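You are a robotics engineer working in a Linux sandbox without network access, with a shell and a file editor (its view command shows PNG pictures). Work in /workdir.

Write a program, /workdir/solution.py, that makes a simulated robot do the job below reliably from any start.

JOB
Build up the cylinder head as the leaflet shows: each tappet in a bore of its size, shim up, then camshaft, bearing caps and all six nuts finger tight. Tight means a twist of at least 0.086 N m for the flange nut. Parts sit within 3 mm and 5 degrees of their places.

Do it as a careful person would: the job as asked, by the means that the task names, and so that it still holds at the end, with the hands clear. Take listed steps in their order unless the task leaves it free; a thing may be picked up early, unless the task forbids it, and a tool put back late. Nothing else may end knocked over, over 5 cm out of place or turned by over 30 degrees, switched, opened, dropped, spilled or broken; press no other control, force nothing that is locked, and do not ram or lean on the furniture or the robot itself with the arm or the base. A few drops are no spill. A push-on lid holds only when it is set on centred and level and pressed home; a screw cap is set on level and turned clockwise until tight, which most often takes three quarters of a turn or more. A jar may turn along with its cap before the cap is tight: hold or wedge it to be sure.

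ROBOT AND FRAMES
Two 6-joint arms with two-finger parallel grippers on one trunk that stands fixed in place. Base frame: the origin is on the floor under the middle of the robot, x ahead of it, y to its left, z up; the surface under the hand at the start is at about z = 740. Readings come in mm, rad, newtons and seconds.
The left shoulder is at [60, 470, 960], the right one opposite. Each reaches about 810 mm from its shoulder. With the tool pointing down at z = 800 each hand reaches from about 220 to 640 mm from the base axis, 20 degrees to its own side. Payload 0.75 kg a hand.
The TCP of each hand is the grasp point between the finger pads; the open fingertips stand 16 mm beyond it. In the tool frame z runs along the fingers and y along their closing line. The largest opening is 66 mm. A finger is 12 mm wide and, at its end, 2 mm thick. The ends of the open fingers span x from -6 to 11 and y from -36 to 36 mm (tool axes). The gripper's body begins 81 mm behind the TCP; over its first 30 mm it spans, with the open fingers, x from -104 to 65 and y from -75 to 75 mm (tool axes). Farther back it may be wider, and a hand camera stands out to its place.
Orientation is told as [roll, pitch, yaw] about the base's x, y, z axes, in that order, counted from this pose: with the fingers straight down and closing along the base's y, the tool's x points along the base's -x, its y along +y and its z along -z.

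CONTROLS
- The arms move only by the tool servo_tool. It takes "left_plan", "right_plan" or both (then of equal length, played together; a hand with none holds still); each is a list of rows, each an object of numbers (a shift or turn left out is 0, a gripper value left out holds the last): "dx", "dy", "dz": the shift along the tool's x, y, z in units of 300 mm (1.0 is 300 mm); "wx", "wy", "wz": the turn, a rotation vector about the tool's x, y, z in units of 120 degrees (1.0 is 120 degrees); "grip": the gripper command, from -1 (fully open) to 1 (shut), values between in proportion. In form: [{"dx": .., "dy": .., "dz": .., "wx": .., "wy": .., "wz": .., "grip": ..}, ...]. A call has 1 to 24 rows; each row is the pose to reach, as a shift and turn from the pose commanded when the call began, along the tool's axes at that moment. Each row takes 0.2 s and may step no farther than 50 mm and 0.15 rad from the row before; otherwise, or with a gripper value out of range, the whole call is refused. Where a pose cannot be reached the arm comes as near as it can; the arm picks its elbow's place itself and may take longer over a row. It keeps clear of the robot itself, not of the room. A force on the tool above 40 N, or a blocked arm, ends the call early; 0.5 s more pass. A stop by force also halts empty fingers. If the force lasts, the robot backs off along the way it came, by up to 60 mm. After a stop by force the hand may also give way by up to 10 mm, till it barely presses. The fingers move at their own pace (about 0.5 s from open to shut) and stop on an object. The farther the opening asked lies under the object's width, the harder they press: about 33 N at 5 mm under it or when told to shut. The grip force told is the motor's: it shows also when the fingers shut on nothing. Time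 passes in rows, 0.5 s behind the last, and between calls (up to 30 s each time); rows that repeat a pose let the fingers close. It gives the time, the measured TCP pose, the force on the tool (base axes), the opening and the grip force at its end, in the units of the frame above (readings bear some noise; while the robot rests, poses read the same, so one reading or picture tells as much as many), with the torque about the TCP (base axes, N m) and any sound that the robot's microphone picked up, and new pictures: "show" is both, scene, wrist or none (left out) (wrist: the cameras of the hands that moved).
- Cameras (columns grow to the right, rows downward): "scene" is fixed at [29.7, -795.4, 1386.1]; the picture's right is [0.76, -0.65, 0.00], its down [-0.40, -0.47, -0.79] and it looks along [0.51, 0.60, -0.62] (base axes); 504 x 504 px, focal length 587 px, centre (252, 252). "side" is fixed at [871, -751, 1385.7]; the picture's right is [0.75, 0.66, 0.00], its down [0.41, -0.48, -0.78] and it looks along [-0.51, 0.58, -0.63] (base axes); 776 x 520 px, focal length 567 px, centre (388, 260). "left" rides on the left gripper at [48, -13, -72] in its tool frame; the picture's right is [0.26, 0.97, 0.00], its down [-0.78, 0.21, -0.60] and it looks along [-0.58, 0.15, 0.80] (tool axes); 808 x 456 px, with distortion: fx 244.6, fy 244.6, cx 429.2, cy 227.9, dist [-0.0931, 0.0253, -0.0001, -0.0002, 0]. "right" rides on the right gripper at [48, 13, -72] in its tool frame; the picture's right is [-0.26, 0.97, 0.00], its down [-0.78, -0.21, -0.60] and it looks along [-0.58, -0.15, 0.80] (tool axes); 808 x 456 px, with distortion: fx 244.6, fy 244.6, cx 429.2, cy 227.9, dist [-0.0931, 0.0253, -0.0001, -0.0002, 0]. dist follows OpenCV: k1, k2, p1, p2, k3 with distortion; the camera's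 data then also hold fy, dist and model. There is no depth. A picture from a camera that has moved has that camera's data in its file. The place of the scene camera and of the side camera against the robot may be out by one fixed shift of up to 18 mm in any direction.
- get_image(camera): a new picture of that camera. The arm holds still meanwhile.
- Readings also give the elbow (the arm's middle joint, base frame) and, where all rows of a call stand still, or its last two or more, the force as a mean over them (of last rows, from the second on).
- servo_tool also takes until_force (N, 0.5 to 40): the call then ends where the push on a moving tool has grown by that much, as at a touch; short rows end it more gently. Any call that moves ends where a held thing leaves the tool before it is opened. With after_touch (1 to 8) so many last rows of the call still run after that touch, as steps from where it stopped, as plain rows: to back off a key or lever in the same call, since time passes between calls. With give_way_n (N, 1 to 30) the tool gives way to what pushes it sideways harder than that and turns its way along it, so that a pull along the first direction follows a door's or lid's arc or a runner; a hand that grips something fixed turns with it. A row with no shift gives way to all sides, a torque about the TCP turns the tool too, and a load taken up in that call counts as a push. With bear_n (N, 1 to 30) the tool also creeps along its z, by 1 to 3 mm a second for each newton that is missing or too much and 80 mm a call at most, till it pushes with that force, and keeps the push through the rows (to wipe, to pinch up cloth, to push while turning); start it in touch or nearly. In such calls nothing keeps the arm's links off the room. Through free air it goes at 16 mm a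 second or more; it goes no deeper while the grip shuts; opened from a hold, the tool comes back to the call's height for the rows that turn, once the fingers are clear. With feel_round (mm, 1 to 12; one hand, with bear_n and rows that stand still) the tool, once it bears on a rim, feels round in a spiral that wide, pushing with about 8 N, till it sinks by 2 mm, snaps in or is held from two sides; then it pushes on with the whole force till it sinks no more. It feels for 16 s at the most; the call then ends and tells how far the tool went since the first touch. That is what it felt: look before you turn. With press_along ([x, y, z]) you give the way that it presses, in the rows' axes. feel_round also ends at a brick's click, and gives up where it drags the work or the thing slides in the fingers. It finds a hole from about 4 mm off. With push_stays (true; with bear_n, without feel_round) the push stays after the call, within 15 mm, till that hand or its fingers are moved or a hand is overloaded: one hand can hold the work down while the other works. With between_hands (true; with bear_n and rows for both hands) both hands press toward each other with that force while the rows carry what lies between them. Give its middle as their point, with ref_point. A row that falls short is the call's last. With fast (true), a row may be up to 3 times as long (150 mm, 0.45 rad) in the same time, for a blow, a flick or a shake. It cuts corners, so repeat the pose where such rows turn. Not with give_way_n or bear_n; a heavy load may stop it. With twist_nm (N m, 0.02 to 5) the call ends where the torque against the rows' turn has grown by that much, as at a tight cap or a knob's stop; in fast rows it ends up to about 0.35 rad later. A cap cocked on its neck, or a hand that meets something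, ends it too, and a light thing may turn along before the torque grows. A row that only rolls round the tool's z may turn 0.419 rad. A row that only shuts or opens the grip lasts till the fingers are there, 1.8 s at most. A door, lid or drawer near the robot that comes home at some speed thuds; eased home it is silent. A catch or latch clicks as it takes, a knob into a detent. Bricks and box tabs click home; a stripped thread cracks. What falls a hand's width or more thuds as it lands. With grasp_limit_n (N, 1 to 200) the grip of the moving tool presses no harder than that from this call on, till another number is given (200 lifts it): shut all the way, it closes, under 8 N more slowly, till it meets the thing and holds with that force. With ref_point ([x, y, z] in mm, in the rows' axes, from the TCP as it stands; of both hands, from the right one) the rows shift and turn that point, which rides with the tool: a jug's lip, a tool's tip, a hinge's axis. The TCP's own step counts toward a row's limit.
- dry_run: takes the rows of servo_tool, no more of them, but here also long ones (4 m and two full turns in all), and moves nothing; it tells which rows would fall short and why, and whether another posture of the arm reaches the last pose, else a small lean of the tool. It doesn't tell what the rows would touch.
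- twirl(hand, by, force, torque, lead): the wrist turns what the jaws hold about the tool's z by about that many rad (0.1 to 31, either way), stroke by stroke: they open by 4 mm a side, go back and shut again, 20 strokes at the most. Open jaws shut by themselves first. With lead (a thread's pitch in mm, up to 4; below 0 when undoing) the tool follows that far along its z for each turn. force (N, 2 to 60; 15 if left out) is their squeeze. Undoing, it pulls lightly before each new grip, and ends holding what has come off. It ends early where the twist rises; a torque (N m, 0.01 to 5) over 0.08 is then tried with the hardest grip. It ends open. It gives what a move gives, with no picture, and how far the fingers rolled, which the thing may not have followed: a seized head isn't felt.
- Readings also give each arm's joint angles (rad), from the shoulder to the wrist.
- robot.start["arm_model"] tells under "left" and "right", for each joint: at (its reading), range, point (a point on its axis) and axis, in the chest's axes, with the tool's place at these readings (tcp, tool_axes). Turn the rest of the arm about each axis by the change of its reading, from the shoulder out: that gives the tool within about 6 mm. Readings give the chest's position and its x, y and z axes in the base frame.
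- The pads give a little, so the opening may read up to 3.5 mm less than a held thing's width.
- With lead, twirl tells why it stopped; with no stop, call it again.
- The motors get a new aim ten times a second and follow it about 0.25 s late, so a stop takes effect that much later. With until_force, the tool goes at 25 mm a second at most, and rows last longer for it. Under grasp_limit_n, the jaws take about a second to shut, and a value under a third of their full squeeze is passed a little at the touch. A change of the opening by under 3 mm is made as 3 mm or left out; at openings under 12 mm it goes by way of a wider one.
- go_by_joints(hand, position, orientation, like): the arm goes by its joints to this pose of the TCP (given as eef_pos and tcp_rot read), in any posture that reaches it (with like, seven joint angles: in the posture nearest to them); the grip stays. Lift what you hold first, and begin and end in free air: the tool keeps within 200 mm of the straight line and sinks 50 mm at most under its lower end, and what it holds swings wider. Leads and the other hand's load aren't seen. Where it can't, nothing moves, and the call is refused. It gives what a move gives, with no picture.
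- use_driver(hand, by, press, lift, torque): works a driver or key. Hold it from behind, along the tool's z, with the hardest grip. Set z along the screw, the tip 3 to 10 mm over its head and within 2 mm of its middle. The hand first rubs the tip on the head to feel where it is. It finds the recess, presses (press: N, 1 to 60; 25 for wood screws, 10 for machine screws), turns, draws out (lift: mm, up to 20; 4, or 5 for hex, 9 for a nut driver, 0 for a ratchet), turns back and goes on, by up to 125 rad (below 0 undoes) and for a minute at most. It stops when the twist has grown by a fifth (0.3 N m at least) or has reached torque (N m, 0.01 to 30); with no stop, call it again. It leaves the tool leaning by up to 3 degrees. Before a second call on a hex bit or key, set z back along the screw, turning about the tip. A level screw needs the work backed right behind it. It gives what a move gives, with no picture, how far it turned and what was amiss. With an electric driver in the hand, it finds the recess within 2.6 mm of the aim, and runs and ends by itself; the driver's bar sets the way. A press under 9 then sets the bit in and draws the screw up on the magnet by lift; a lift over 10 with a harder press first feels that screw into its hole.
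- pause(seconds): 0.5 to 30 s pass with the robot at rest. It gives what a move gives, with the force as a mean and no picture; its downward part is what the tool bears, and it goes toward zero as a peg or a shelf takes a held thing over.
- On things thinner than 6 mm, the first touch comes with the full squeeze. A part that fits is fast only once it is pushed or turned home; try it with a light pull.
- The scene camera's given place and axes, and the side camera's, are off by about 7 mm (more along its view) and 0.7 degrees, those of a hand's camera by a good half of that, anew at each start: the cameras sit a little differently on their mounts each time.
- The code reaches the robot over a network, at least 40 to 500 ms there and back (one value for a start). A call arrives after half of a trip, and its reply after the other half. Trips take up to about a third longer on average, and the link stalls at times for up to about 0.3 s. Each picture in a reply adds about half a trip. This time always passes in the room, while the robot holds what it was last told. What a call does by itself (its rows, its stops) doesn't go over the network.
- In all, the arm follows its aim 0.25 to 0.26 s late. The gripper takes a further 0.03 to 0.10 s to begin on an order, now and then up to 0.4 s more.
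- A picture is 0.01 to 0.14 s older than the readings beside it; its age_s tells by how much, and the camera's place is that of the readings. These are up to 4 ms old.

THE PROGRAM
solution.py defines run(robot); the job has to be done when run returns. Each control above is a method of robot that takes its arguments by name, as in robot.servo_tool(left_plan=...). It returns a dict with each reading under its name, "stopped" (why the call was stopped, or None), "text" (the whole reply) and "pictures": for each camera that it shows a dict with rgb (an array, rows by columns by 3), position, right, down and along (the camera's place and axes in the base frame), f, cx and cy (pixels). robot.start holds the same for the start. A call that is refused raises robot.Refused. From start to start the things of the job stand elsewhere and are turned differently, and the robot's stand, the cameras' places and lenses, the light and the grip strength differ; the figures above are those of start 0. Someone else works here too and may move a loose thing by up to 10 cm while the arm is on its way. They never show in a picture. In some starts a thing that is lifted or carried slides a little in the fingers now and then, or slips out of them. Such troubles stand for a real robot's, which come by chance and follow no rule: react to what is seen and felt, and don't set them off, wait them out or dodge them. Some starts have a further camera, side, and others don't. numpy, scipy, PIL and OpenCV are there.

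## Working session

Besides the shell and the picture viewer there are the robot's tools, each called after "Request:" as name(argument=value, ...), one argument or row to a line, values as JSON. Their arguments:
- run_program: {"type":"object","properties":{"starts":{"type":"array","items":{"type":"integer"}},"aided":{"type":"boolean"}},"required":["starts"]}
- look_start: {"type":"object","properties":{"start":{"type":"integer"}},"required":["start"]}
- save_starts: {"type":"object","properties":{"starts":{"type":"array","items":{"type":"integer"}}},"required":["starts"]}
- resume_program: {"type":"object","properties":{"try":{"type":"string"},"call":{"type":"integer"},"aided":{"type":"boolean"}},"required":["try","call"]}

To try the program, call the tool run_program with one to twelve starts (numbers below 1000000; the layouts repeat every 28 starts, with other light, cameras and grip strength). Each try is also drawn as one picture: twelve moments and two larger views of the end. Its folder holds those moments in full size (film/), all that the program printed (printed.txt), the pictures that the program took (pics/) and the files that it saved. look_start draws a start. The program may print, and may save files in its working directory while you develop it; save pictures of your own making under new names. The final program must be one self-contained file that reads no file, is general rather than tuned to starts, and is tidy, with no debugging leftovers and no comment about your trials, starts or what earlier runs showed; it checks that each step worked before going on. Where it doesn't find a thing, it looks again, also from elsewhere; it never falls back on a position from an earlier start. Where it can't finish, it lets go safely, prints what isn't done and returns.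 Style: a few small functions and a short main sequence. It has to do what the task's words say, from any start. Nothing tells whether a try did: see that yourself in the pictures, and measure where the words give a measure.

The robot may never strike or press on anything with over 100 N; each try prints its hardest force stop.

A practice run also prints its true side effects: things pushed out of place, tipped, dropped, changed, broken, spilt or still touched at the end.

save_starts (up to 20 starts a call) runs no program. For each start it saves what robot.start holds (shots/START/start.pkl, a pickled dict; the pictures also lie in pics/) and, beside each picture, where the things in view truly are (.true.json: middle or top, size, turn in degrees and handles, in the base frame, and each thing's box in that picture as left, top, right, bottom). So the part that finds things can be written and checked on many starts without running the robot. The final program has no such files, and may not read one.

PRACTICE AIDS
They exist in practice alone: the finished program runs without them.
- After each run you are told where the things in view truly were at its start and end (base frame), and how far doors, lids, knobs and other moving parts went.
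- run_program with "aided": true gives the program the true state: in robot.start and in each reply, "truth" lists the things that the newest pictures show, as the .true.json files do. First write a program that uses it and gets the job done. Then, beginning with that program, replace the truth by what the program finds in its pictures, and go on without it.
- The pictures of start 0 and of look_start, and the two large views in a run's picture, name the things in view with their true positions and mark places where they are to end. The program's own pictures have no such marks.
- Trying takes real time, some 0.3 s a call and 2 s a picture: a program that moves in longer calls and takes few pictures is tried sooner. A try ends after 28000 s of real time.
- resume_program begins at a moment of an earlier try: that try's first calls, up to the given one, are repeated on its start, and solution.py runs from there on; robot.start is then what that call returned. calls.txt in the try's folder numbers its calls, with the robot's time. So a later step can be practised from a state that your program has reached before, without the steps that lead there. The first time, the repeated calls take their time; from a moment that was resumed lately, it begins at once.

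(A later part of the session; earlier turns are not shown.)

View /workdir/tmp/z.png

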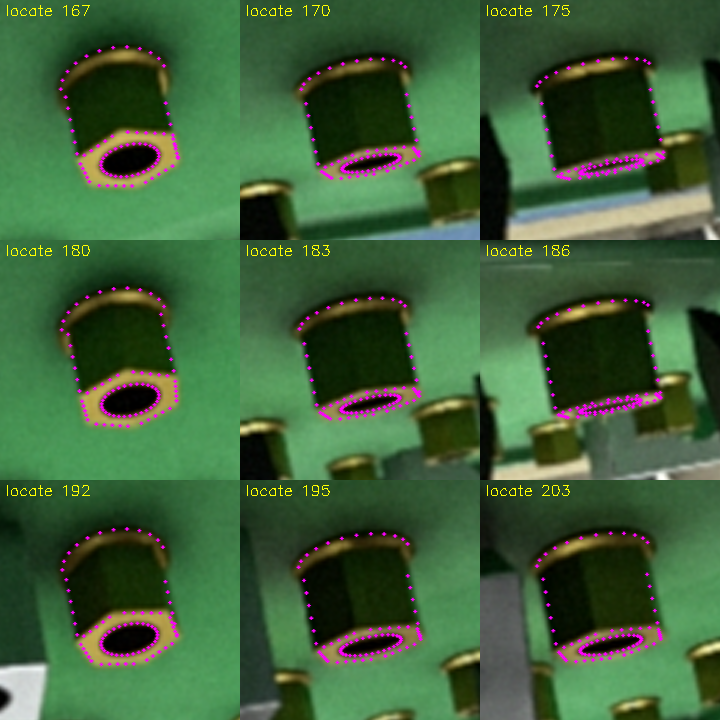

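```bash
cd /workdir && wc -l src/*.py && cat src/1_geometry.py src/2_shapes.py
```

```text
   99 src/1_geometry.py
  268 src/2_shapes.py
  169 src/3_vision.py
  319 src/4_arm.py
   92 src/5_parts.py
  146 src/6_plan.py
  404 src/7_job.py
 1497 total
"""Builds up the cylinder head: tappets, camshaft, bearing caps and nuts.

The hand cameras match the edges of simple models of the parts. The bolted head
serves as a gauge by which both arms learn the errors of their joints.
Lengths are in mm and angles in rad; a pose is a 4 x 4 matrix.
"""
import contextlib
import functools
import itertools
from collections import namedtuple

import cv2
import numpy as np
from scipy.spatial.transform import Rotation

X, Y, Z = np.eye(3)
DEG, SIXTH = np.pi / 180, np.pi / 3
DOWN = np.diag([-1.0, 1.0, -1.0, 1.0])


class Trouble(Exception):
    """A step that did not work."""


class Missing(Trouble):
    """A part that is nowhere to be seen."""


# ---------------------------------------------------------------- geometry

def length(v):
    return np.sqrt(np.einsum("...i,...i", v, v))


def unit(v):
    return v / (length(v)[..., None] + 1e-12)


def pose(rotation, position):
    result = np.eye(4)
    result[:3, :3], result[:3, 3] = rotation, position
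    return result


def shift(vector):
    return pose(np.eye(3), vector)


def turn(vector):
    return pose(cv2.Rodrigues(np.array(vector, float))[0], 0)


def spins(count):
    return np.array([turn(2 * np.pi * index / count * Z) for index in range(count)])


def from_six(six):
    return shift(six[3:]) @ turn(six[:3])


def to_six(frame):
    return np.r_[Rotation.from_matrix(frame[:3, :3]).as_rotvec(), frame[:3, 3]]


def inverse(frame):
    return pose(frame[:3, :3].T, -frame[:3, :3].T @ frame[:3, 3])


def carried(frame, points):
    """Where the points lie that ride with a frame, or with each of many frames."""
    origin = frame[:3, 3] if frame.ndim == 2 else frame[:, None, :3, 3]
    return np.asarray(points, float) @ np.swapaxes(frame[..., :3, :3], -1, -2) + origin


def apart(one, other):
    """By what angle and how far two poses differ."""
    return length(to_six(inverse(one) @ other).reshape(2, 3))


def heading(frame):
    return np.arctan2(frame[1, 0], frame[0, 0])


def lean(frame):
    return np.arccos(np.clip(frame[..., 2, 2], -1, 1))


def upright(position, yaw=0.0):
    return shift(position) @ turn(yaw * Z)


def raised(frame, height):
    return shift(height * Z) @ frame


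def pointing(azimuth, tilt, skew=0.0):
    """Tool axes with the fingers down, then swung out towards the azimuth by the tilt."""
    return turn(azimuth * Z) @ turn(skew * X) @ turn(-tilt * Y) @ DOWN


# ---------------------------------------------------------------- models

def brightness(rgb):
    return rgb @ np.float32([0.45, 0.45, 0.1])


def whiteness(rgb):
    """Measured partly by ratios, so that steel shows its edges whatever it mirrors."""
    return 0.7 * rgb.min(2) + 25 * np.log(rgb.min(2) + 10)


def warmth(rgb):
    """High for brass, also where it is dark or glares, and low for all that is round it."""
    red, blue = rgb[..., 0], rgb[..., 2]
    return (red - 0.6 * blue + np.minimum(brightness(rgb), 1.5 * (red - blue))) / 2


def shade(rgb):
    return 16 * np.sqrt(rgb.max(2))


def not_black(rgb):
    return np.minimum(rgb.max(2), 130)


class Shape:
    """The edges that a thing shows in a picture, and the solids that it is made of.

    An edge sample holds: point, tangent, way into its face, the face's normal, and
    whether that face is brighter (1), darker (-1) or either (0) than what lies beyond.
    """

    def __init__(self, colour=brightness):
        self.colour = colour
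        self.edges, self.outlines, self.blocks, self.rods, self.pits = [], [], [], [], []
        self.low, self.high = np.full(3, np.inf), np.full(3, -np.inf)

    def line(self, start, end, inward, normal, sign, count):
        start, end = np.array(start, float), np.array(end, float)
        for part in (np.arange(count) + 0.5) / count:
            self.edges.append(np.r_[start + part * (end - start), unit(end - start), inward, normal, sign])

    def ring(self, centre, radius, sign, count, axis=Z):
        first = np.cross(Y, axis)
        for angle in np.arange(count) * 2 * np.pi / count:
            out = first * np.cos(angle) + np.cross(axis, first) * np.sin(angle)
            self.edges.append(np.r_[centre + radius * out, np.cross(axis, out), -out, axis, sign])

    def groove(self, low, high, radius, count):
        for angle in np.arange(count) * 2 * np.pi / count:
            out, along = turn(angle * Z)[:3, :2].T
            for height, inward in ((low, Z), (high, -Z)):
                self.edges.append(np.r_[radius * out + height * Z, along, inward, unit(out - 0.15 * Z), -1])

    def box(self, corner, opposite):
        low, high = np.minimum(corner, opposite), np.maximum(corner, opposite)
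        self.blocks.append((np.r_[np.eye(3), -np.eye(3)], np.r_[high, -low]))
        self.low, self.high = np.minimum(self.low, low), np.maximum(self.high, high)

    def rod(self, start, end, radius, sign=0, counts=None, corners=()):
        """A cylinder, or a prism with these corners; counts tells how many samples its sides and its two ends get."""
        start, end = np.array(start, float), np.array(end, float)
        self.rods.append((start, end, radius))
        girth = radius * (1 - unit(end - start))
        self.low, self.high = np.minimum(self.low, start - girth), np.maximum(self.high, end + girth)
        if counts:
            self.outlines.append((start, end, radius, sign, counts, corners))

    @property
    def middle(self):
        return (self.low + self.high) / 2

    def skin(self):
        """Points on the box that encloses the thing."""
        ticks = [np.linspace(low, high, 2 + int((high - low) / 20)) for low, high in zip(self.low, self.high)]
        return np.array(list(itertools.product(*ticks)))

    def samples(self, eye):
        rows = [np.reshape(self.edges, (-1, 13))]
        for start, end, radius, sign, counts, corners in self.outlines:
            axis = unit(end - start)
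            along = (eye - start) @ axis
            across = eye - start - along * axis
            front = unit(across)
            side = np.cross(axis, front)
            limit = np.arccos(min(radius / (length(across) + 1e-6), 1))
            parts = (np.arange(counts[0])[:, None] + 0.5) / max(counts[0], 1)
            for way in (-1, 1):
                out = front * np.cos(limit) + way * side * np.sin(limit)
                rows.append(np.c_[start + parts * (end - start) + max(corners, key=out.dot, default=radius * out),
                                  np.tile(np.r_[axis, -out, front, sign], (counts[0], 1))])
            for centre, count, inward in ((start, counts[1], axis), (end, counts[2], -axis)):
                parts = (2 * np.arange(count)[:, None] + 1) / max(count, 1) - 1
                facing = (eye - centre) @ inward < 0
                angles = np.pi + parts * (np.pi - limit) if facing else parts * limit
                out = front * np.cos(angles) + side * np.sin(angles)
                rows.append(np.c_[centre + radius * out, np.cross(axis, out), -out if facing else 0 * out + inward,
                                  np.tile(np.r_[unit(eye - centre), sign], (count, 1))])
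        return np.vstack(rows)

    def hides(self, points, eye, margin=-0.3):
        """Which points the solids hide from the eye."""
        rays = eye - points + 1e-9
        hidden, sunk = np.zeros((2, len(points)), bool)
        for centre, radius in self.pits:
            rise = (centre[2] - points[:, 2]) / rays[:, 2]
            inside = (length((points - centre)[:, :2]) < radius + 0.1) & (rise > 1e-4)
            hidden |= inside & (length((points + rise[:, None] * rays - centre)[:, :2]) > radius - 1)
            sunk |= inside
        for index, (normals, limits) in enumerate(self.blocks):
            speed = rays @ normals.T
            cross = (limits + margin - points @ normals.T) / speed
            enter, leave = np.where(speed < 0, cross, 0).max(1), np.where(speed > 0, cross, 1).min(1)
            hidden |= (leave > np.maximum(enter, 0)) & ~(sunk & (index == 0))
        for start, end, radius in self.rods:
            axis = unit(end - start)
            along, speed = (points - start) @ axis, rays @ axis
            ends = np.array([-margin - along, length(end - start) + margin - along]) / speed
            enter, leave = np.maximum(ends.min(0), 0), np.minimum(ends.max(0), 1)
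            off, drift = points - start - along[:, None] * axis, rays - speed[:, None] * axis
            nearest = np.clip(-(off * drift).sum(1) / ((drift ** 2).sum(1) + 1e-9), enter, leave)
            hidden |= (leave > enter) & (length(off + nearest[:, None] * drift) < radius + margin)
        return hidden

    def distance(self, points):
        """How far each point lies from the solids."""
        gaps = [length(np.maximum(points @ normals.T - limits, 0)) for normals, limits in self.blocks]
        for start, end, radius in self.rods:
            axis = unit(end - start)
            along = (points - start) @ axis
            across = length(points - start - along[..., None] * axis) - radius
            gaps.append(np.hypot(np.maximum(across, 0), np.maximum(np.maximum(-along, along - length(end - start)), 0)))
        return np.min(gaps, axis=0)


BENCH, PLATE, DECK = 740.0, 751.0, 814.0
SADDLES, STUD_SIDE, BORE_SIDE = (-92.0, 0.0, 92.0), 23.0, 26.1
SADDLE_TOP, STUD_TOP, BORE_DEPTH = 28.9, 61.3, 15.3
FINGERTIP = 16.8


def head_shape():
    """Origin in the middle of the deck, x towards the sprocket end."""
    shape = Shape()
    shape.box([-146.3, -59.6, BENCH - DECK], [146.3, 59.6, 0])
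    for way in (-1, 1):
        shape.line([way * 146.3, -50, 0], [way * 146.3, 50, 0], -way * X, Z, 1, 20)
        shape.line([-146.3, way * 59.6, 4.3], [146.3, way * 59.6, 4.3], -way * Y, Z, 1, 40)
        shape.box([-146.3, way * 52.6, 0], [146.3, way * 59.6, 4.3])
        for along in (-119.1, -101.1, 101.1, 119.1):
            shape.ring(np.array([along, way * 74, -58.7]), 4.9, 1, 6)
    for saddle in SADDLES:
        for along, radius in ((saddle + BORE_SIDE, 17.0), (saddle - BORE_SIDE, 14.55)):
            shape.ring(along * X, radius, -1, 32)
            shape.ring(along * X - BORE_DEPTH * Z, 8.4, -1, 16)
            shape.pits.append((along * X, radius))
        shape.box([saddle - 8, -31.7, 0], [saddle + 8, 31.7, SADDLE_TOP - 12.2])
        for way in (-1, 1):
            face, end, top = saddle + way * 7.75, way * 31.7, SADDLE_TOP
            shape.box([saddle - 8, way * 9.8, 0], [saddle + 8, end, top])
            shape.rod([saddle, way * STUD_SIDE, top], [saddle, way * STUD_SIDE, STUD_TOP], 3.65, -1, (8, 4, 6))
            shape.line([face, -31.7, 0], [face, 31.7, 0], Z, way * X, -1, 12)
            shape.line([saddle - 7, end, 0], [saddle + 7, end, 0], Z, way * Y, -1, 4)
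            shape.line([saddle - 7, end, top], [saddle + 7, end, top], -Z, way * Y, -1, 4)
            shape.line([saddle - 7, way * 12.2, top], [saddle + 7, way * 12.2, top], way * Y, Z, 1, 4)
            for side in (-1, 1):
                shape.line([face, side * 12.2, top], [face, side * 31.7, top], -Z, way * X, -1, 5)
                shape.line([face, side * 31.7, 0], [face, side * 31.7, top], -side * Y, way * X, 0, 5)
    return shape


def finger_shape(opening):
    """Both fingers in the tool frame; each is a wedge that widens away from its tip."""
    shape = Shape(not_black)
    shape.low, shape.high = np.array([-30, -80, -90]), np.array([30, 80, FINGERTIP])
    for way in (-1, 1):
        inner = opening / 2 + 0.15
        tip = np.array([0, way * inner, FINGERTIP])
        far, near = np.array([-0.36, way * 0.099, -1]), np.array([0.21, way * 0.412, -1])
        shape.line(tip + 7.1 * X, tip - 0.8 * X, -Z, -Z, -1, 8)
        shape.line(tip - 1.53 * X + far, tip - 1.53 * X + 50 * far, X, X - Z, -1, 24)
        corner = tip + [7.8, way * 2.88, 0]
        shape.line(corner + near, corner + 33 * near, -X, -X - Z, -1, 24)
        normals = unit(np.array([Z, [1, 0, 0.21], [-1, 0, 0.36], [0, -way, -0.099], [0, way, 0.412]]))
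        shape.blocks.append((normals, (normals * [tip, corner, tip - 1.53 * X, tip, corner]).sum(1)))
    return shape


def tappet_shape(radius):
    shape = Shape(whiteness)
    shape.rod(0 * Z, 27 * Z, radius)
    shape.ring(27 * Z, radius - 0.4, 1, 30)
    shape.ring(27 * Z, radius - 2.62, -1, 42)
    shape.groove(12, 15, radius, 30)
    return shape


def cap_shape():
    shape = Shape(whiteness)
    shape.box([-7.9, -31.85, 0], [7.9, 31.85, 20])
    for way in (-1, 1):
        shape.line([way * 7.9, -31, 20], [way * 7.9, 31, 20], -way * X, Z, 1, 20)
        shape.line([-7, way * 31.85, 20], [7, way * 31.85, 20], -way * Y, Z, 1, 8)
        shape.ring(np.array([0, way * STUD_SIDE, 20]), 4.45, -1, 16)
    return shape


def nut_shape():
    shape, sides = Shape(warmth), spins(6)[:, :3, :2].transpose(0, 2, 1)
    shape.rod(0 * Z, 1.2 * Z, 7.5, 1, (0, 12, 0))
    shape.rod(1.7 * Z, 12 * Z, 6.5, 1, (6, 0, 0), 7.5 * sides[:, 1])
    shape.ring(12 * Z, 4.08, -1, 30)
    for out, along in sides:
        shape.line(6.5 * out - 3.2 * along + 12 * Z, 6.5 * out + 3.2 * along + 12 * Z, -out, Z, 1, 5)
    return shape


def camshaft_shape():
    """Origin in the middle journal, x towards the sprocket, the outer lobes' noses up."""
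    shape = Shape(shade)
    shape.rod(-133.3 * X, 173.7 * X, 12, 0, (40, 0, 0))
    lobes = [saddle + way * BORE_SIDE for saddle in SADDLES for way in (-1, 1)]
    for lobe, roll in zip(lobes, (0, 120, 120, -120, -120, 0)):
        nose = turn(roll * DEG * X)[:3, 2]
        for out, radius, count in ((0, 16.4, 10), (8.1, 11.7, 8), (16.3, 7, 6)):
            shape.rod((lobe - 6) * X + out * nose, (lobe + 6) * X + out * nose, radius, -1, (3, count, count))
        for way in (-1, 1):
            shape.ring((lobe + 6 * way) * X, 12, 1, 20, way * X)
    for collar in (81, 103):
        shape.rod((collar - 1.2) * X, (collar + 1.2) * X, 15.5, 0, (0, 10, 10))
    shape.rod(159.5 * X, 164 * X, 28, -1, (2, 20, 20))
    return shape


def cradle_shape():
    """Origin in the middle of the plate's top."""
    shape = slab_shape([-114.5, -27.5, BENCH - PLATE], [114.5, 27.5, 0])
    for post in (-92, 46):
        shape.box([post - 5.5, -25, 0], [post + 5.5, 25, 30])
    return shape


def slab_shape(corner, opposite):
    shape = Shape()
    shape.box(corner, opposite)
    return shape


def gripper_points(closed, opening):
    """Points on the skin of the hand, with the fingers anywhere between the two openings."""
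    points = []
    for back in (0, 2, *range(5, 58, 4), 63, 69, 80):
        thin = -1.5 - 0.36 * min(back, 60), 7.8 + 0.21 * min(back, 60) + 8 * (48 < back < 70)
        wide = closed / 2 + 0.1 * back, opening / 2 + 2.3 + 0.41 * min(back, 48)
        ticks = [np.linspace(low, high, 2 + int((high - low) / 5)) for low, high in (thin, wide)]
        points += [(x, way * y, FINGERTIP - back) for x, y, way in itertools.product(*ticks, (-1, 1))
                   if x in thin or y in wide]
    points += itertools.product((-22, 25), np.linspace(-77, 77, 11), (-81, -100))
    points += itertools.product((-30, 30), (-35, 35), (-130, -165, -200))
    bumps = (47, -80), (57, -70), (66, -80), (57, -90), (35, -80), (-50, -112), (-75, -102), (-104, -90), (-124, -125)
    return np.array(points + [(x, y, z) for x, z in bumps for y in (-24, -8, 8, 24)])


HEAD, CRADLE = head_shape(), cradle_shape()
BEAM, LEAFLET = slab_shape([-150, -650, BENCH], [205, 650, 915]), slab_shape([-220, -60, 0], [260, 0, 310])
```

```bash
cd /workdir && cat src/3_vision.py src/4_arm.py
```

```text
# ---------------------------------------------------------------- vision

STANDING, SEATED = [0.004, 0.004, 0.2, 8, 8, 2], [0.03, 0.03, 0.1, 3, 3, 5]
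LOOSE, IN_HAND = [0.1, 0.1, 0.1, 6, 6, 6], [0.02, 0.04, 0.02, 2, 0.7, 2]


class View:
    """A picture with its camera's pose and the things (shape, pose) that may block its sight."""

    def __init__(self, picture, camera, blinds=()):
        self.rgb, self.camera, self.blinds = picture["rgb"], camera, list(blinds)
        self.focal = np.array([picture["f"], picture.get("fy", picture["f"])])
        self.centre = np.array([picture["cx"], picture["cy"]]) - 0.5
        self.lens = picture.get("dist", np.zeros(5))
        self.size = np.array(self.rgb.shape[1::-1])
        self.cache = {}

    def pixels(self, points):
        """Where points of the base frame appear; far outside if they are out of sight."""
        local = carried(inverse(self.camera), points)
        flat = local[..., :2] / np.maximum(local[..., 2:], 1)
        square = (flat ** 2).sum(-1, keepdims=True)
        flat = flat * (1 + square * (self.lens[0] + square * self.lens[1]))
        return np.where((local[..., 2:] > 15) & (square < 4.4), flat * self.focal + self.centre, -99)

    def grey(self, colour):
        if colour not in self.cache:
            self.cache[colour] = cv2.GaussianBlur(colour(self.rgb.astype(np.float32)), (0, 0), 0.6)
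        return self.cache[colour]

    def slopes(self, colour, blur):
        """The way in which the picture gets brighter, with strong edges all counted alike."""
        if (colour, blur) not in self.cache:
            grey = cv2.GaussianBlur(self.grey(colour), (0, 0), blur)
            slopes = np.dstack([cv2.Sobel(grey, -1, 1, 0), cv2.Sobel(grey, -1, 0, 1)]) * (blur / 3.2)
            slopes /= length(slopes)[..., None] + 25
            self.cache[colour, blur] = np.pad(slopes[1:-1, 1:-1], ((1, 1), (1, 1), (0, 0)))
        return self.cache[colour, blur]

    def shows(self, points, own=None):
        """Which points are in the picture and not behind anything but their own shape."""
        pixels = self.pixels(points)
        seen = ((pixels > 3) & (pixels < self.size - 4)).all(1)
        for shape, frame in self.blinds:
            local = carried(inverse(frame), np.r_[points[seen], self.camera[None, :3, 3]])
            if shape is not own and np.all((local.max(0) > shape.low) & (local.min(0) < shape.high)):
                seen[seen] = ~shape.hides(local[:-1], local[-1], 0.5)
        return seen

    def edges(self, shape, frame, blind=True):
        """The visible samples: points, pixels, the way to the brighter side, and whether that is known."""
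        eye = carried(inverse(frame), self.camera[:3, 3])
        rows = shape.samples(eye)
        rows = rows[(unit(eye - rows[:, :3]) * rows[:, 9:12]).sum(1) > 0.08]
        if shape.colour is not not_black:
            rows = rows[~shape.hides(rows[:, :3], eye)]
        if blind:
            rows = rows[self.shows(carried(frame, rows[:, :3]), shape)]
        pixels, along, inward = (self.pixels(carried(frame, rows[:, :3] + 0.1 * step))
                                 for step in (0, rows[:, 3:6], rows[:, 6:9]))
        normals = unit((along - pixels)[:, ::-1] * [-1, 1])
        flipped = ((inward - pixels) * normals).sum(1) * np.where(rows[:, 12] < 0, -1, 1) < 0
        return rows[:, :3], pixels, np.where(flipped[:, None], -normals, normals), rows[:, 12] != 0


def seek(grey, pixels, normals, signed, reach):
    """How far along its normal each sample's edge lies in the picture, and how strong it is."""
    steps = np.arange(-reach - 1, reach + 1.01, 0.5)
    profile = 0
    for aside in (-1, 0, 1):
        spots = (pixels + aside * normals[:, ::-1] * [-1, 1])[:, None] + steps[:, None] * normals[:, None]
        profile += cv2.remap(grey, spots.astype(np.float32), None, cv2.INTER_LINEAR, borderMode=cv2.BORDER_REPLICATE) / 3
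    rise = profile[:, 2:] - profile[:, :-2]
    rise = np.where(signed[:, None], rise, np.abs(rise))
    before, middle, after, steps = rise[:, :-2], rise[:, 1:-1], rise[:, 2:], steps[2:-2]
    peaks = (middle >= after) & (middle > before) & (middle > 4)
    merit = peaks * np.sqrt(np.abs(middle)) * np.exp(-0.7 * (steps / reach) ** 2)
    top = np.arange(len(pixels)), merit.argmax(1)
    bend = np.minimum(before[top] - 2 * middle[top] + after[top], -1e-6)
    return steps[top[1]] + np.clip((before[top] - after[top]) / bend, -1, 1) / 4, middle[top] * peaks[top]


class Match(namedtuple("Match", "count share frame")):
    """How many of a shape's visible samples, and what share of them, lie on edges in this pose."""

    @property
    def score(self):
        return self.count * self.share

    @property
    def evidence(self):
        """By how many the count exceeds what chance would give."""
        return self.count * (1 - 0.35 / max(self.share, 0.01))


def best(matches):
    return max(matches, key=lambda match: match.score)


def fit(sights, guess, spread, reaches=(6, 4, 3, 2, 2), pivot=np.eye(4)):
    """Moves a pose till the edges lie on those of the pictures; sights are pairs (view, shape).

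    spread tells how far it may turn about and shift along the pivot's axes, which ride with the shape.
    A seventh unknown takes up how far blur lets all bright faces bleed into the dark.
    """
    start, drift, stiffness = guess @ pivot, np.zeros(7), np.diag(0.5 / np.square([*spread, 0.15]))
    for reach in reaches:
        frames = start @ [from_six(drift[:6] + way) for way in np.eye(7, 6, -1) * 1e-4] @ inverse(pivot)
        rows = []
        for view, shape in sights:
            points, pixels, normals, signed = view.edges(shape, frames[0])
            if len(points) < 8:
                return Match(0, 0.0, guess)
            rates = ((view.pixels(carried(frames[1:], points)) - pixels) * normals).sum(2) * 1e4
            rows.append(np.r_[seek(view.grey(shape.colour), pixels, normals, signed, reach), rates, [signed]])
        (gaps, strength), rates = np.split(np.hstack(rows), [2])
        step = np.zeros(7)
        for _ in range(6):
            trusted = rates * np.minimum(strength / 20, 1) / (1 + ((gaps - step @ rates) * 4 / reach) ** 2)
            step = np.linalg.solve(trusted @ rates.T + stiffness, trusted @ gaps - stiffness @ drift)
        drift[:6] += step[:6]
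    found = (strength > 6) & (np.abs(gaps - step @ rates) < 1)
    return Match(found.sum(), found.mean(), start @ from_six(drift[:6]) @ inverse(pivot))


def sweep(view, shape, frames, span, step, spread, tries):
    """Shifts these poses over a level grid and fits the shape where it matches best; the best comes first."""
    ticks = np.arange(-span, span + 0.1, step)
    grid = np.stack(np.meshgrid(ticks, ticks, [0]), -1)[:, :, 0]
    pitch = step * view.focal[0] / length(frames[0][:3, 3] - view.camera[:3, 3])
    slopes, merits = view.slopes(shape.colour, round(np.clip(0.6 * pitch, 1, 3), 1)), []
    for frame in frames:
        points, _, normals, signed = view.edges(shape, frame, blind=False)
        chosen = np.flatnonzero(signed)[::1 + signed.sum() // 64]
        merit = np.zeros(grid.shape[:2])
        for point, normal in zip(carried(frame, points[chosen]), normals[chosen]):
            rise = cv2.remap(slopes, view.pixels(point + grid).astype(np.float32), None, cv2.INTER_LINEAR) @ normal
            merit += rise * np.abs(rise) / len(chosen)
        merits.append(merit)
    merit, which = np.max(merits, axis=0), np.argmax(merits, axis=0)
    peaks = np.argwhere((merit >= cv2.dilate(merit, np.ones((5, 5)))) & (merit > 0))
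    peaks = sorted(map(tuple, peaks), key=lambda peak: -merit[peak])[:tries]
    reaches = (int(1.5 * pitch) + 3, 4, 3, 2, 2)
    guesses = [shift(grid[peak]) @ frames[which[peak]] for peak in peaks] or frames[:1]
    matches = [fit([(view, shape)], guess, spread, reaches, pose(guess[:3, :3].T, shape.middle)) for guess in guesses]
    return sorted(matches, key=lambda match: -match.score)


def refind(view, shape, guesses, spread):
    """Finds a thing close to one of these poses; it counts as tipped only if that matches clearly better."""
    pivot = pose(guesses[0][:3, :3].T, shape.middle)
    plain = best([fit([(view, shape)], guess, spread, pivot=pivot) for guess in guesses]
                 + sweep(view, shape, guesses, 9, 1.5, spread, 2))
    if plain.share > 0.85:
        return plain
    tips = [turn(tilt * DEG * turn(way * DEG * Z)[:3, 0]) for tilt in (0, 10, 20, 30) for way in range(0, 360, 30)]
    tipped = sweep(view, shape, guesses[0] @ pivot @ tips[11:] @ inverse(pivot), 12, 1.5, LOOSE, 4)[0]
    return tipped if tipped.score > 1.25 * plain.score else plain


def find_in_hand(view, shape, guess, spread, pivot):
    """Finds a part that may have slid between the pads, or turned about their closing line (the pivot's y)."""
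    plain = best(fit([(view, shape)], guess, spread, reaches, pivot) for reaches in ((2, 2, 2), (4, 3, 2, 2), (8, 5, 3, 2)))
    turns = [turn(angle * DEG * Y) for angle in range(-48, 49, 4)]
    rough = sweep(view, shape, guess @ pivot @ turns @ inverse(pivot), 10.5, 1.5, LOOSE, 4)[0]
    slip = from_six(to_six(inverse(guess @ pivot) @ rough.frame @ pivot) * [0, 1, 0, 1, 0, 1])
    slid = fit([(view, shape)], guess @ pivot @ slip @ inverse(pivot), spread, pivot=pivot)
    return slid if slid.score > 1.15 * plain.score else plain

# ---------------------------------------------------------------- arms

UPPER_ARM, FOREARM, HAND = np.array([59.55, 0.0, 300.0]), 300.0, 199.8
EASY_REACH, FULL_REACH = 585.0, 600.0
JOINT_AXES = (Z, Y, Y, Z, Y, Z)
LOWEST = np.array([-2.9, -1.7, 0.42, -2.9, 0.25, -2.9])
HIGHEST = np.array([2.9, 1.21, 3.0, 2.9, 2.1, 2.9])
ARM_WEIGHTS, SHOULDER_LIFTS = np.array([8.5, 8.0, 3.9]), 12.2
GIVE, FRICTION = np.array([[0, 3.46, 1.75, 13, 6, 0], [2.7, 13.3, 6.7, 2.5, 3.2, 4]]) / 1000
OFFSET_SPREAD = np.array([1.5, 0.6, 0.8, 3.0, 1.5, 2.5]) * DEG


def links(shoulder, angles):
    """The frames of the six joints, and last that of the tool."""
    frames = [shift(shoulder)]
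    for angle, axis, arm in zip(angles, JOINT_AXES, (0, 0, UPPER_ARM, 0, FOREARM * Z, 0)):
        frames.append(frames[-1] @ shift(arm) @ turn(angle * axis))
    return frames[1:] + [frames[-1] @ shift(HAND * Z)]


def joint_rates(shoulder, angles, point):
    """How the tool turns and how its point shifts with each joint."""
    frames = links(shoulder, angles)
    axes = np.array([frame[:3, :3] @ axis for frame, axis in zip(frames, JOINT_AXES)])
    return np.c_[axes, np.cross(axes, [point - frame[:3, 3] for frame in frames[:6]])].T


def joint_angles(shoulder, tool):
    """The joint angles for one tool pose or many; the elbow comes out straight where it is out of reach."""
    wrist = tool[..., :3, 3] - HAND * tool[..., :3, 2] - shoulder
    upper, crank = length(UPPER_ARM), np.arctan2(UPPER_ARM[0], UPPER_ARM[2])
    bend = np.arccos(np.clip((length(wrist) ** 2 - upper ** 2 - FOREARM ** 2) / (2 * upper * FOREARM), -1, 1))
    waist = np.arctan2(wrist[..., 1], wrist[..., 0])
    lift = (np.arctan2(length(wrist[..., :2]), wrist[..., 2])
            - np.arctan2(FOREARM * np.sin(bend), upper + FOREARM * np.cos(bend)) - crank)
    forearm = Rotation.from_euler("ZY", np.stack([waist, lift + bend + crank], -1))
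    rest = forearm.inv().as_matrix() @ tool[..., :3, :3]
    return np.stack([waist, lift, bend + crank, np.arctan2(rest[..., 1, 2], rest[..., 0, 2]), lean(rest),
                     np.arctan2(rest[..., 2, 1], -rest[..., 2, 0])], -1)


def camera_pose(picture):
    axes = np.transpose([picture["right"], picture["down"], picture["along"]])
    return pose(Rotation.from_matrix(axes).as_matrix(), picture["position"])


class Arm:
    """One arm. Its poses are true ones: the readings, corrected by the joints' learnt offsets."""

    def __init__(self, robot, side):
        self.robot, self.side = robot, side
        self.way = 1 if side == "left" else -1
        self.shoulder = np.array([60.0, 470.0 * self.way, 960.0])
        self.offsets, self.weight = np.zeros(6), 0.0
        self.load = self.hold = self.grasp = None
        self.parking = shift([330, 430 * self.way, 1030]) @ pointing(0, 20 * DEG)
        self.read(robot.start)
        self.command, self.astray = self.reading, False
        self.mount = inverse(self.reading) @ camera_pose(robot.start["pictures"][side])

    def read(self, reply):
        rotation = Rotation.from_euler("xyz", reply[self.side + "_tcp_rot"]).as_matrix()
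        self.reading = pose(rotation, reply[self.side + "_eef_pos"]) @ DOWN
        self.motors = joint_angles(self.shoulder, self.reading)
        self.opening = reply[self.side + "_grip_width"]
        self.reply = reply
        if self.load:
            self.load.frame = self.tool @ inverse(self.grasp)

    @property
    def tool(self):
        return links(self.shoulder, self.motors + self.offsets)[-1]

    def motors_for(self, tool):
        return joint_angles(self.shoulder, tool) - self.offsets

    def room(self, tool):
        """How far the joints stay from their limits in this pose; below zero it is out of reach."""
        motors = self.motors_for(tool)
        return np.minimum(motors - LOWEST, HIGHEST - motors).min(-1)

    def drawn_in(self, tool, reach=FULL_REACH):
        """The pose, brought as much nearer to the shoulder as the wrist needs to be within that reach."""
        wrist = tool[:3, 3] - HAND * tool[:3, 2] - self.shoulder
        excess = length(wrist[:2]) - np.sqrt(reach ** 2 - wrist[2] ** 2)
        return shift(-max(excess, 0) * unit(wrist * [1, 1, 0])) @ tool

    def torques(self, motors):
        """The N m that the weights at elbow, wrist and hand put on the joints."""
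        frames, torques = links(self.shoulder, motors), np.zeros(6)
        for index, weight in zip((2, 4, 6), ARM_WEIGHTS + [0, 0, self.weight]):
            torques[:index] -= weight * joint_rates(self.shoulder, motors, frames[index][:3, 3])[5, :index] / 1000
        return torques

    def leads(self, motors):
        """By how much the joints' commands have to lead them: to bear arm and load, and to overcome friction."""
        sag = -GIVE * self.torques(motors)
        return sag, FRICTION + 0.303 * np.abs(sag)

    def spared(self, path):
        """The path as the arm can go it: where the shoulder is too weak to rise, the elbow lifts the hand outward."""
        result = [self.motors]
        for motors in path:
            if motors[1] < result[-1][1] and self.torques(motors)[1] > SHOULDER_LIFTS:
                *_, wrist, tool = links(self.shoulder, motors)
                forearm = (wrist - links(self.shoulder, [motors[0], *result[-1][1:]])[2])[:3, 3]
                outward = np.sqrt(FOREARM ** 2 - forearm[2] ** 2) - length(forearm[:2])
                motors = joint_angles(self.shoulder, shift(outward * unit(forearm * [1, 1, 0])) @ tool)
            result.append(motors)
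        return np.array(result[1:])

    def send(self, commands, openings=None):
        """Plays a row for each commanded pose, and more rows where a step is too long."""
        plan, last = [], self.command
        for command, opening in zip(commands, openings or itertools.repeat(None)):
            step = to_six(inverse(last) @ command)
            count = 1 + int(max(length(step[:3]) / 0.145, length(step[3:]) / 48))
            plan += [(last @ from_six(step * (index + 1) / count), opening) for index in range(count)]
            last = command
        while plan:
            rows = []
            for frame, opening in plan[:24]:
                step = to_six(inverse(self.command) @ frame) / np.repeat([120 * DEG, 300], 3)
                rows.append(dict(zip(("wx", "wy", "wz", "dx", "dy", "dz"), step.tolist())))
                if opening is not None:
                    rows[-1]["grip"] = float(np.clip(1 - opening / 33, -1, 1))
            self.read(self.robot.servo_tool(**{self.side + "_plan": rows}))
            self.command, plan = frame, plan[24:]
            trace("send", self.side, len(rows), "at", self.tool[:3, 3].round(1), "e", ((joint_angles(self.shoulder, self.command) - self.motors) * 1000).round(), "q", (self.motors * 1000).round(), "w", self.opening, "F", self.reply[self.side + "_wrist_force"], self.reply["stopped"] or "", level=2) #D
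            if self.reply["stopped"]:
                self.command, self.astray = self.reading, True
                raise Trouble(self.reply["stopped"])

    def follow(self, path, openings=None):
        """Runs through motor angles; each command leads its joint by what gravity and friction take."""
        if np.any(path < LOWEST - 0.4) or np.any(path > HIGHEST + 0.4):
            raise Trouble("the way is out of reach")
        path = np.clip(self.spared(path), LOWEST - 0.08, HIGHEST + [0.08, 0, 0.08, 0.08, 0.08, 0.08])
        commands, way = [], 0
        for motors, step in zip(path, np.diff([self.motors, *path], axis=0)):
            way = np.clip(step / 0.001, -1, 1) if step.any() else way
            sag, friction = self.leads(motors)
            commands.append(links(self.shoulder, motors + sag + way * friction)[-1])
        self.send(commands, openings)

    def arc(self, start, end):
        """The motor angles on the way from one pose to another when all joints turn evenly."""
        start, end = self.motors_for(start), self.motors_for(end)
        count = 1 + int(max(np.abs(end - start) / [0.07, 0.02 if self.weight else 0.07, 0.1, 0.12, 0.12, 0.13]))
        return np.linspace(start, end, count + 1)[1:]

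    def line(self, start, end, pace):
        """The motor angles on the straight way from one pose to another, so many mm apart."""
        step = to_six(inverse(start) @ end)
        count = 1 + int(max(length(step[3:]), 200 * length(step[:3])) / pace)
        parts = np.linspace(0, 1, count + 1)[1:]
        return self.motors_for(np.array([self.drawn_in(start @ from_six(step * part)) for part in parts]))

    def folding(self, aside, slope, lift):
        """The motor angles while the arm swings aside, folds the hand in under the forearm and slowly rises."""
        waist, roll = self.motors[0] + aside, np.copysign(np.pi / 2, self.motors[5])
        swung = [waist, *self.motors[1:5], roll]
        low, high = ([waist, angle, np.pi / 2 + slope - angle, 0, HIGHEST[4], roll] for angle in (self.motors[1], lift))
        return np.r_[np.linspace(self.motors, swung, 16), np.linspace(swung, low, 12), np.linspace(low, high, 32)]

    def swing(self, tool):
        self.follow(self.arc(self.tool, tool))

    def slide(self, tool, pace=6.0):
        self.follow(self.line(self.tool, tool, pace))

    def jump(self, tool):
        """Goes to a pose by the robot's own means, after which the commanded pose is known."""
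        motors, = self.spared([self.motors_for(tool)])
        target = links(self.shoulder, motors + self.leads(motors)[0])[-1]
        angles = Rotation.from_matrix((target @ DOWN)[:3, :3]).as_euler("xyz")
        like = np.insert(motors * np.where([1, 0, 0, 1, 0, 1], -self.way, 1), 2, 0)
        try:
            self.read(self.robot.go_by_joints(hand=self.side, position=target[:3, 3].tolist(),
                                              orientation=angles.tolist(), like=like.tolist()))
        except self.robot.Refused as refusal:
            raise Trouble(refusal) from None
        self.astray = bool(self.reply["stopped"])
        self.command = self.reading if self.astray else target

    def grip(self, opening, rows=1):
        self.send([self.command] * rows, [opening] * rows)

    def let_go(self, opening):
        """Stops pressing and bearing, then opens the fingers."""
        self.load, self.weight = None, 0.0
        self.follow(np.array([self.motors] * 4), [None, None, opening, opening])

    @property
    def strain(self):
        """By how much the joints trail their commands beyond what gravity and friction explain."""
        sag, friction = self.leads(self.motors)
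        lag = joint_angles(self.shoulder, self.command) - self.motors - sag
        return lag - np.clip(lag, -friction, friction)

    def miss(self, tool, point):
        """How the tool has to turn, and how a point of it has to shift, to get to this pose."""
        return np.r_[to_six(tool @ inverse(self.tool))[:3], carried(tool, point) - carried(self.tool, point)]

    def nudge(self, miss, point):
        """Makes up a small miss; the turn counts for little, so that the sticky shoulder never has to rise."""
        weights = np.repeat([40, 1], 3)
        rates = weights[:, None] * joint_rates(self.shoulder, self.motors + self.offsets, carried(self.tool, point))
        for _ in range(2):
            step = np.linalg.solve(rates.T @ rates + 35 ** 2 * np.eye(6), rates.T @ (weights * miss))
            rates[:, 1] *= step[1] > 0
        sag, friction = self.leads(self.motors)
        friction += np.maximum(self.strain * np.sign(step), 0) / [2, 1, 2, 2, 2, 2]
        self.send([links(self.shoulder, self.motors + step + sag + np.clip(step / 0.0005, -1, 1) * friction)[-1]] * 2)

    def centre(self, tool, point, within):
        """Brings a point of the tool to where it lies in this pose, or over it."""
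        for _ in range(5):
            miss = self.miss(tool, point)
            trace("centre", -miss[3:], level=1) #D
            if length(miss[3:5]) < within and miss[5] < 1.5:
                break
            self.nudge(np.r_[np.clip(miss[:5], -9, 9), np.clip(miss[5], -2, 5)], point)

    def lower(self, tool, point, guided=0.0):
        """Lowers the tool to this pose or till it rests on something; it doesn't steer once a guide has taken over."""
        for _ in range(15 + int(guided)):
            miss = self.miss(tool, point)
            trace("lower", -miss[3:], "strain", self.strain[1] * 1000, level=1) #D
            height, inside = -miss[5], guided + miss[5] > min(3.5, 0.45 * guided)
            if height < 0.5 or self.strain[1] > 0.013 + 0.0015 * self.weight:
                break
            step = min(height, 2 if guided and not inside else 5)
            self.nudge(np.r_[np.clip(miss[:5], -2, 2) * (not inside), -step], point)

    def stroke(self, nut, hold, start, end):
        """The motor angles while the hand turns clockwise about a nut, from one angle to another."""
        angles = np.linspace(start, end, 2 + int(abs(end - start) / 0.135))[1:]
        return self.motors_for(np.array([nut @ turn(-angle * Z) @ hold for angle in angles]))

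    def ratchet(self, nut, hold, feeling):
        """Opens, goes back, shuts and turns a nut by a sixth; when feeling, tells whether it stayed put."""
        back = [*self.stroke(nut, hold, SIXTH, SIXTH)] * 2 + [*self.stroke(nut, hold, SIXTH, 0)]
        ahead = back[-1:] * 2 + ([] if feeling else [*self.stroke(nut, hold, 0, SIXTH)])
        self.follow(np.array(back + ahead), [None, 24] + [None] * (len(back) - 1) + [0] + [None] * len(ahead))
        narrowest = self.opening
        for start in np.arange(3 * feeling) * SIXTH / 3:
            self.follow(self.stroke(nut, hold, start, start + SIXTH / 3))
            narrowest = min(narrowest, self.opening)
            trace("fine", self.opening, self.reply[self.side + "_moment"], level=1) #D
            if self.opening > narrowest + 0.7:
                return True
        return False

    def bearing(self, point):
        return np.arctan2(*(point - self.shoulder)[1::-1])

    def vantage(self, target, distance, tilt=25 * DEG, swerve=0.0, spin=0.0):
        """A pose that shows the target from that far, or from as near as the arm reaches."""
        for lower in np.arange(0, 1, 0.05):
            tool = pointing(self.bearing(target) + swerve, tilt - lower) @ turn(spin * Z)
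            tool = shift(target - carried(tool, self.mount[:3, 3] + distance * unit(Z - 0.3 * X))) @ tool
            tool = self.drawn_in(tool, EASY_REACH)
            if self.room(tool) > 0.05:
                return tool
        raise Trouble("no place to look from")

    def view(self):
        picture = self.robot.get_image(camera=self.side)["pictures"][self.side]
        return View(picture, self.tool @ self.mount, [(finger_shape(self.opening), self.tool)])

    def find_mount(self):
        """Learns how the camera sits on the hand from the outlines of the fingers."""
        sights = []
        for opening in (30, 66):
            self.grip(opening, 2)
            view = self.view()
            view.camera, view.blinds = self.mount, []
            sights.append((view, finger_shape(self.opening)))
        match = best(fit(sights, shift(offset), [0.01, 0.01, 0.01, 4, 4, 4], (16, 8, 4, 2, 2))
                     for offset in 4 * np.r_[np.eye(3), -np.eye(3)])
        trace("mount", self.side, to_six(match.frame), match[:2]) #D
        self.mount = inverse(match.frame) @ self.mount


class Gauge:
    """Finds the head's place and the offsets of both arms' joints from all sights of the head."""

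    def __init__(self, arms, head):
        self.arms, self.head, self.sights = arms, head, []

    def add(self, arm, seen):
        self.sights.append((arm, arm.motors, inverse(arm.tool) @ seen))
        for _ in range(3 if len(self.sights) < 12 else 1):
            self.refine()

    def refine(self):
        stiffness = 1 / np.r_[OFFSET_SPREAD, OFFSET_SPREAD, 1, 300, 300, 3] ** 2
        matrix = np.diag(stiffness)
        pull = -stiffness * np.r_[self.arms[0].offsets, self.arms[1].offsets, 0, 0, 0, self.head[2, 3] - DECK]
        for arm, motors, seen in self.sights:
            tool = links(arm.shoulder, motors + arm.offsets)[-1]
            point, error = tool[:3, 3], self.head @ inverse(tool @ seen)
            miss = np.r_[to_six(error)[:3], carried(error, point) - point]
            rates, first = np.zeros((6, 16)), 6 * self.arms.index(arm)
            rates[:, first:first + 6] = joint_rates(arm.shoulder, motors + arm.offsets, point)
            rates[:, 12] = -np.r_[Z, np.cross(Z, point - self.head[:3, 3])]
            rates[3:, 13:] = -np.eye(3)
            weights = 1 / (np.repeat([0.15 * DEG, 0.5], 3) * max(1, length(seen[:3, 3]) / 150)) ** 2
            if len(self.sights) > 8:
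                weights /= 1 + miss ** 2 @ weights / 30
            matrix += rates.T * weights @ rates
            pull += rates.T * weights @ miss
        step = np.linalg.solve(matrix, pull)
        for arm, change in zip(self.arms, (step[:6], step[6:12])):
            arm.offsets = arm.offsets + change
        self.head = upright(self.head[:3, 3] + step[13:], heading(self.head) + step[12])
```

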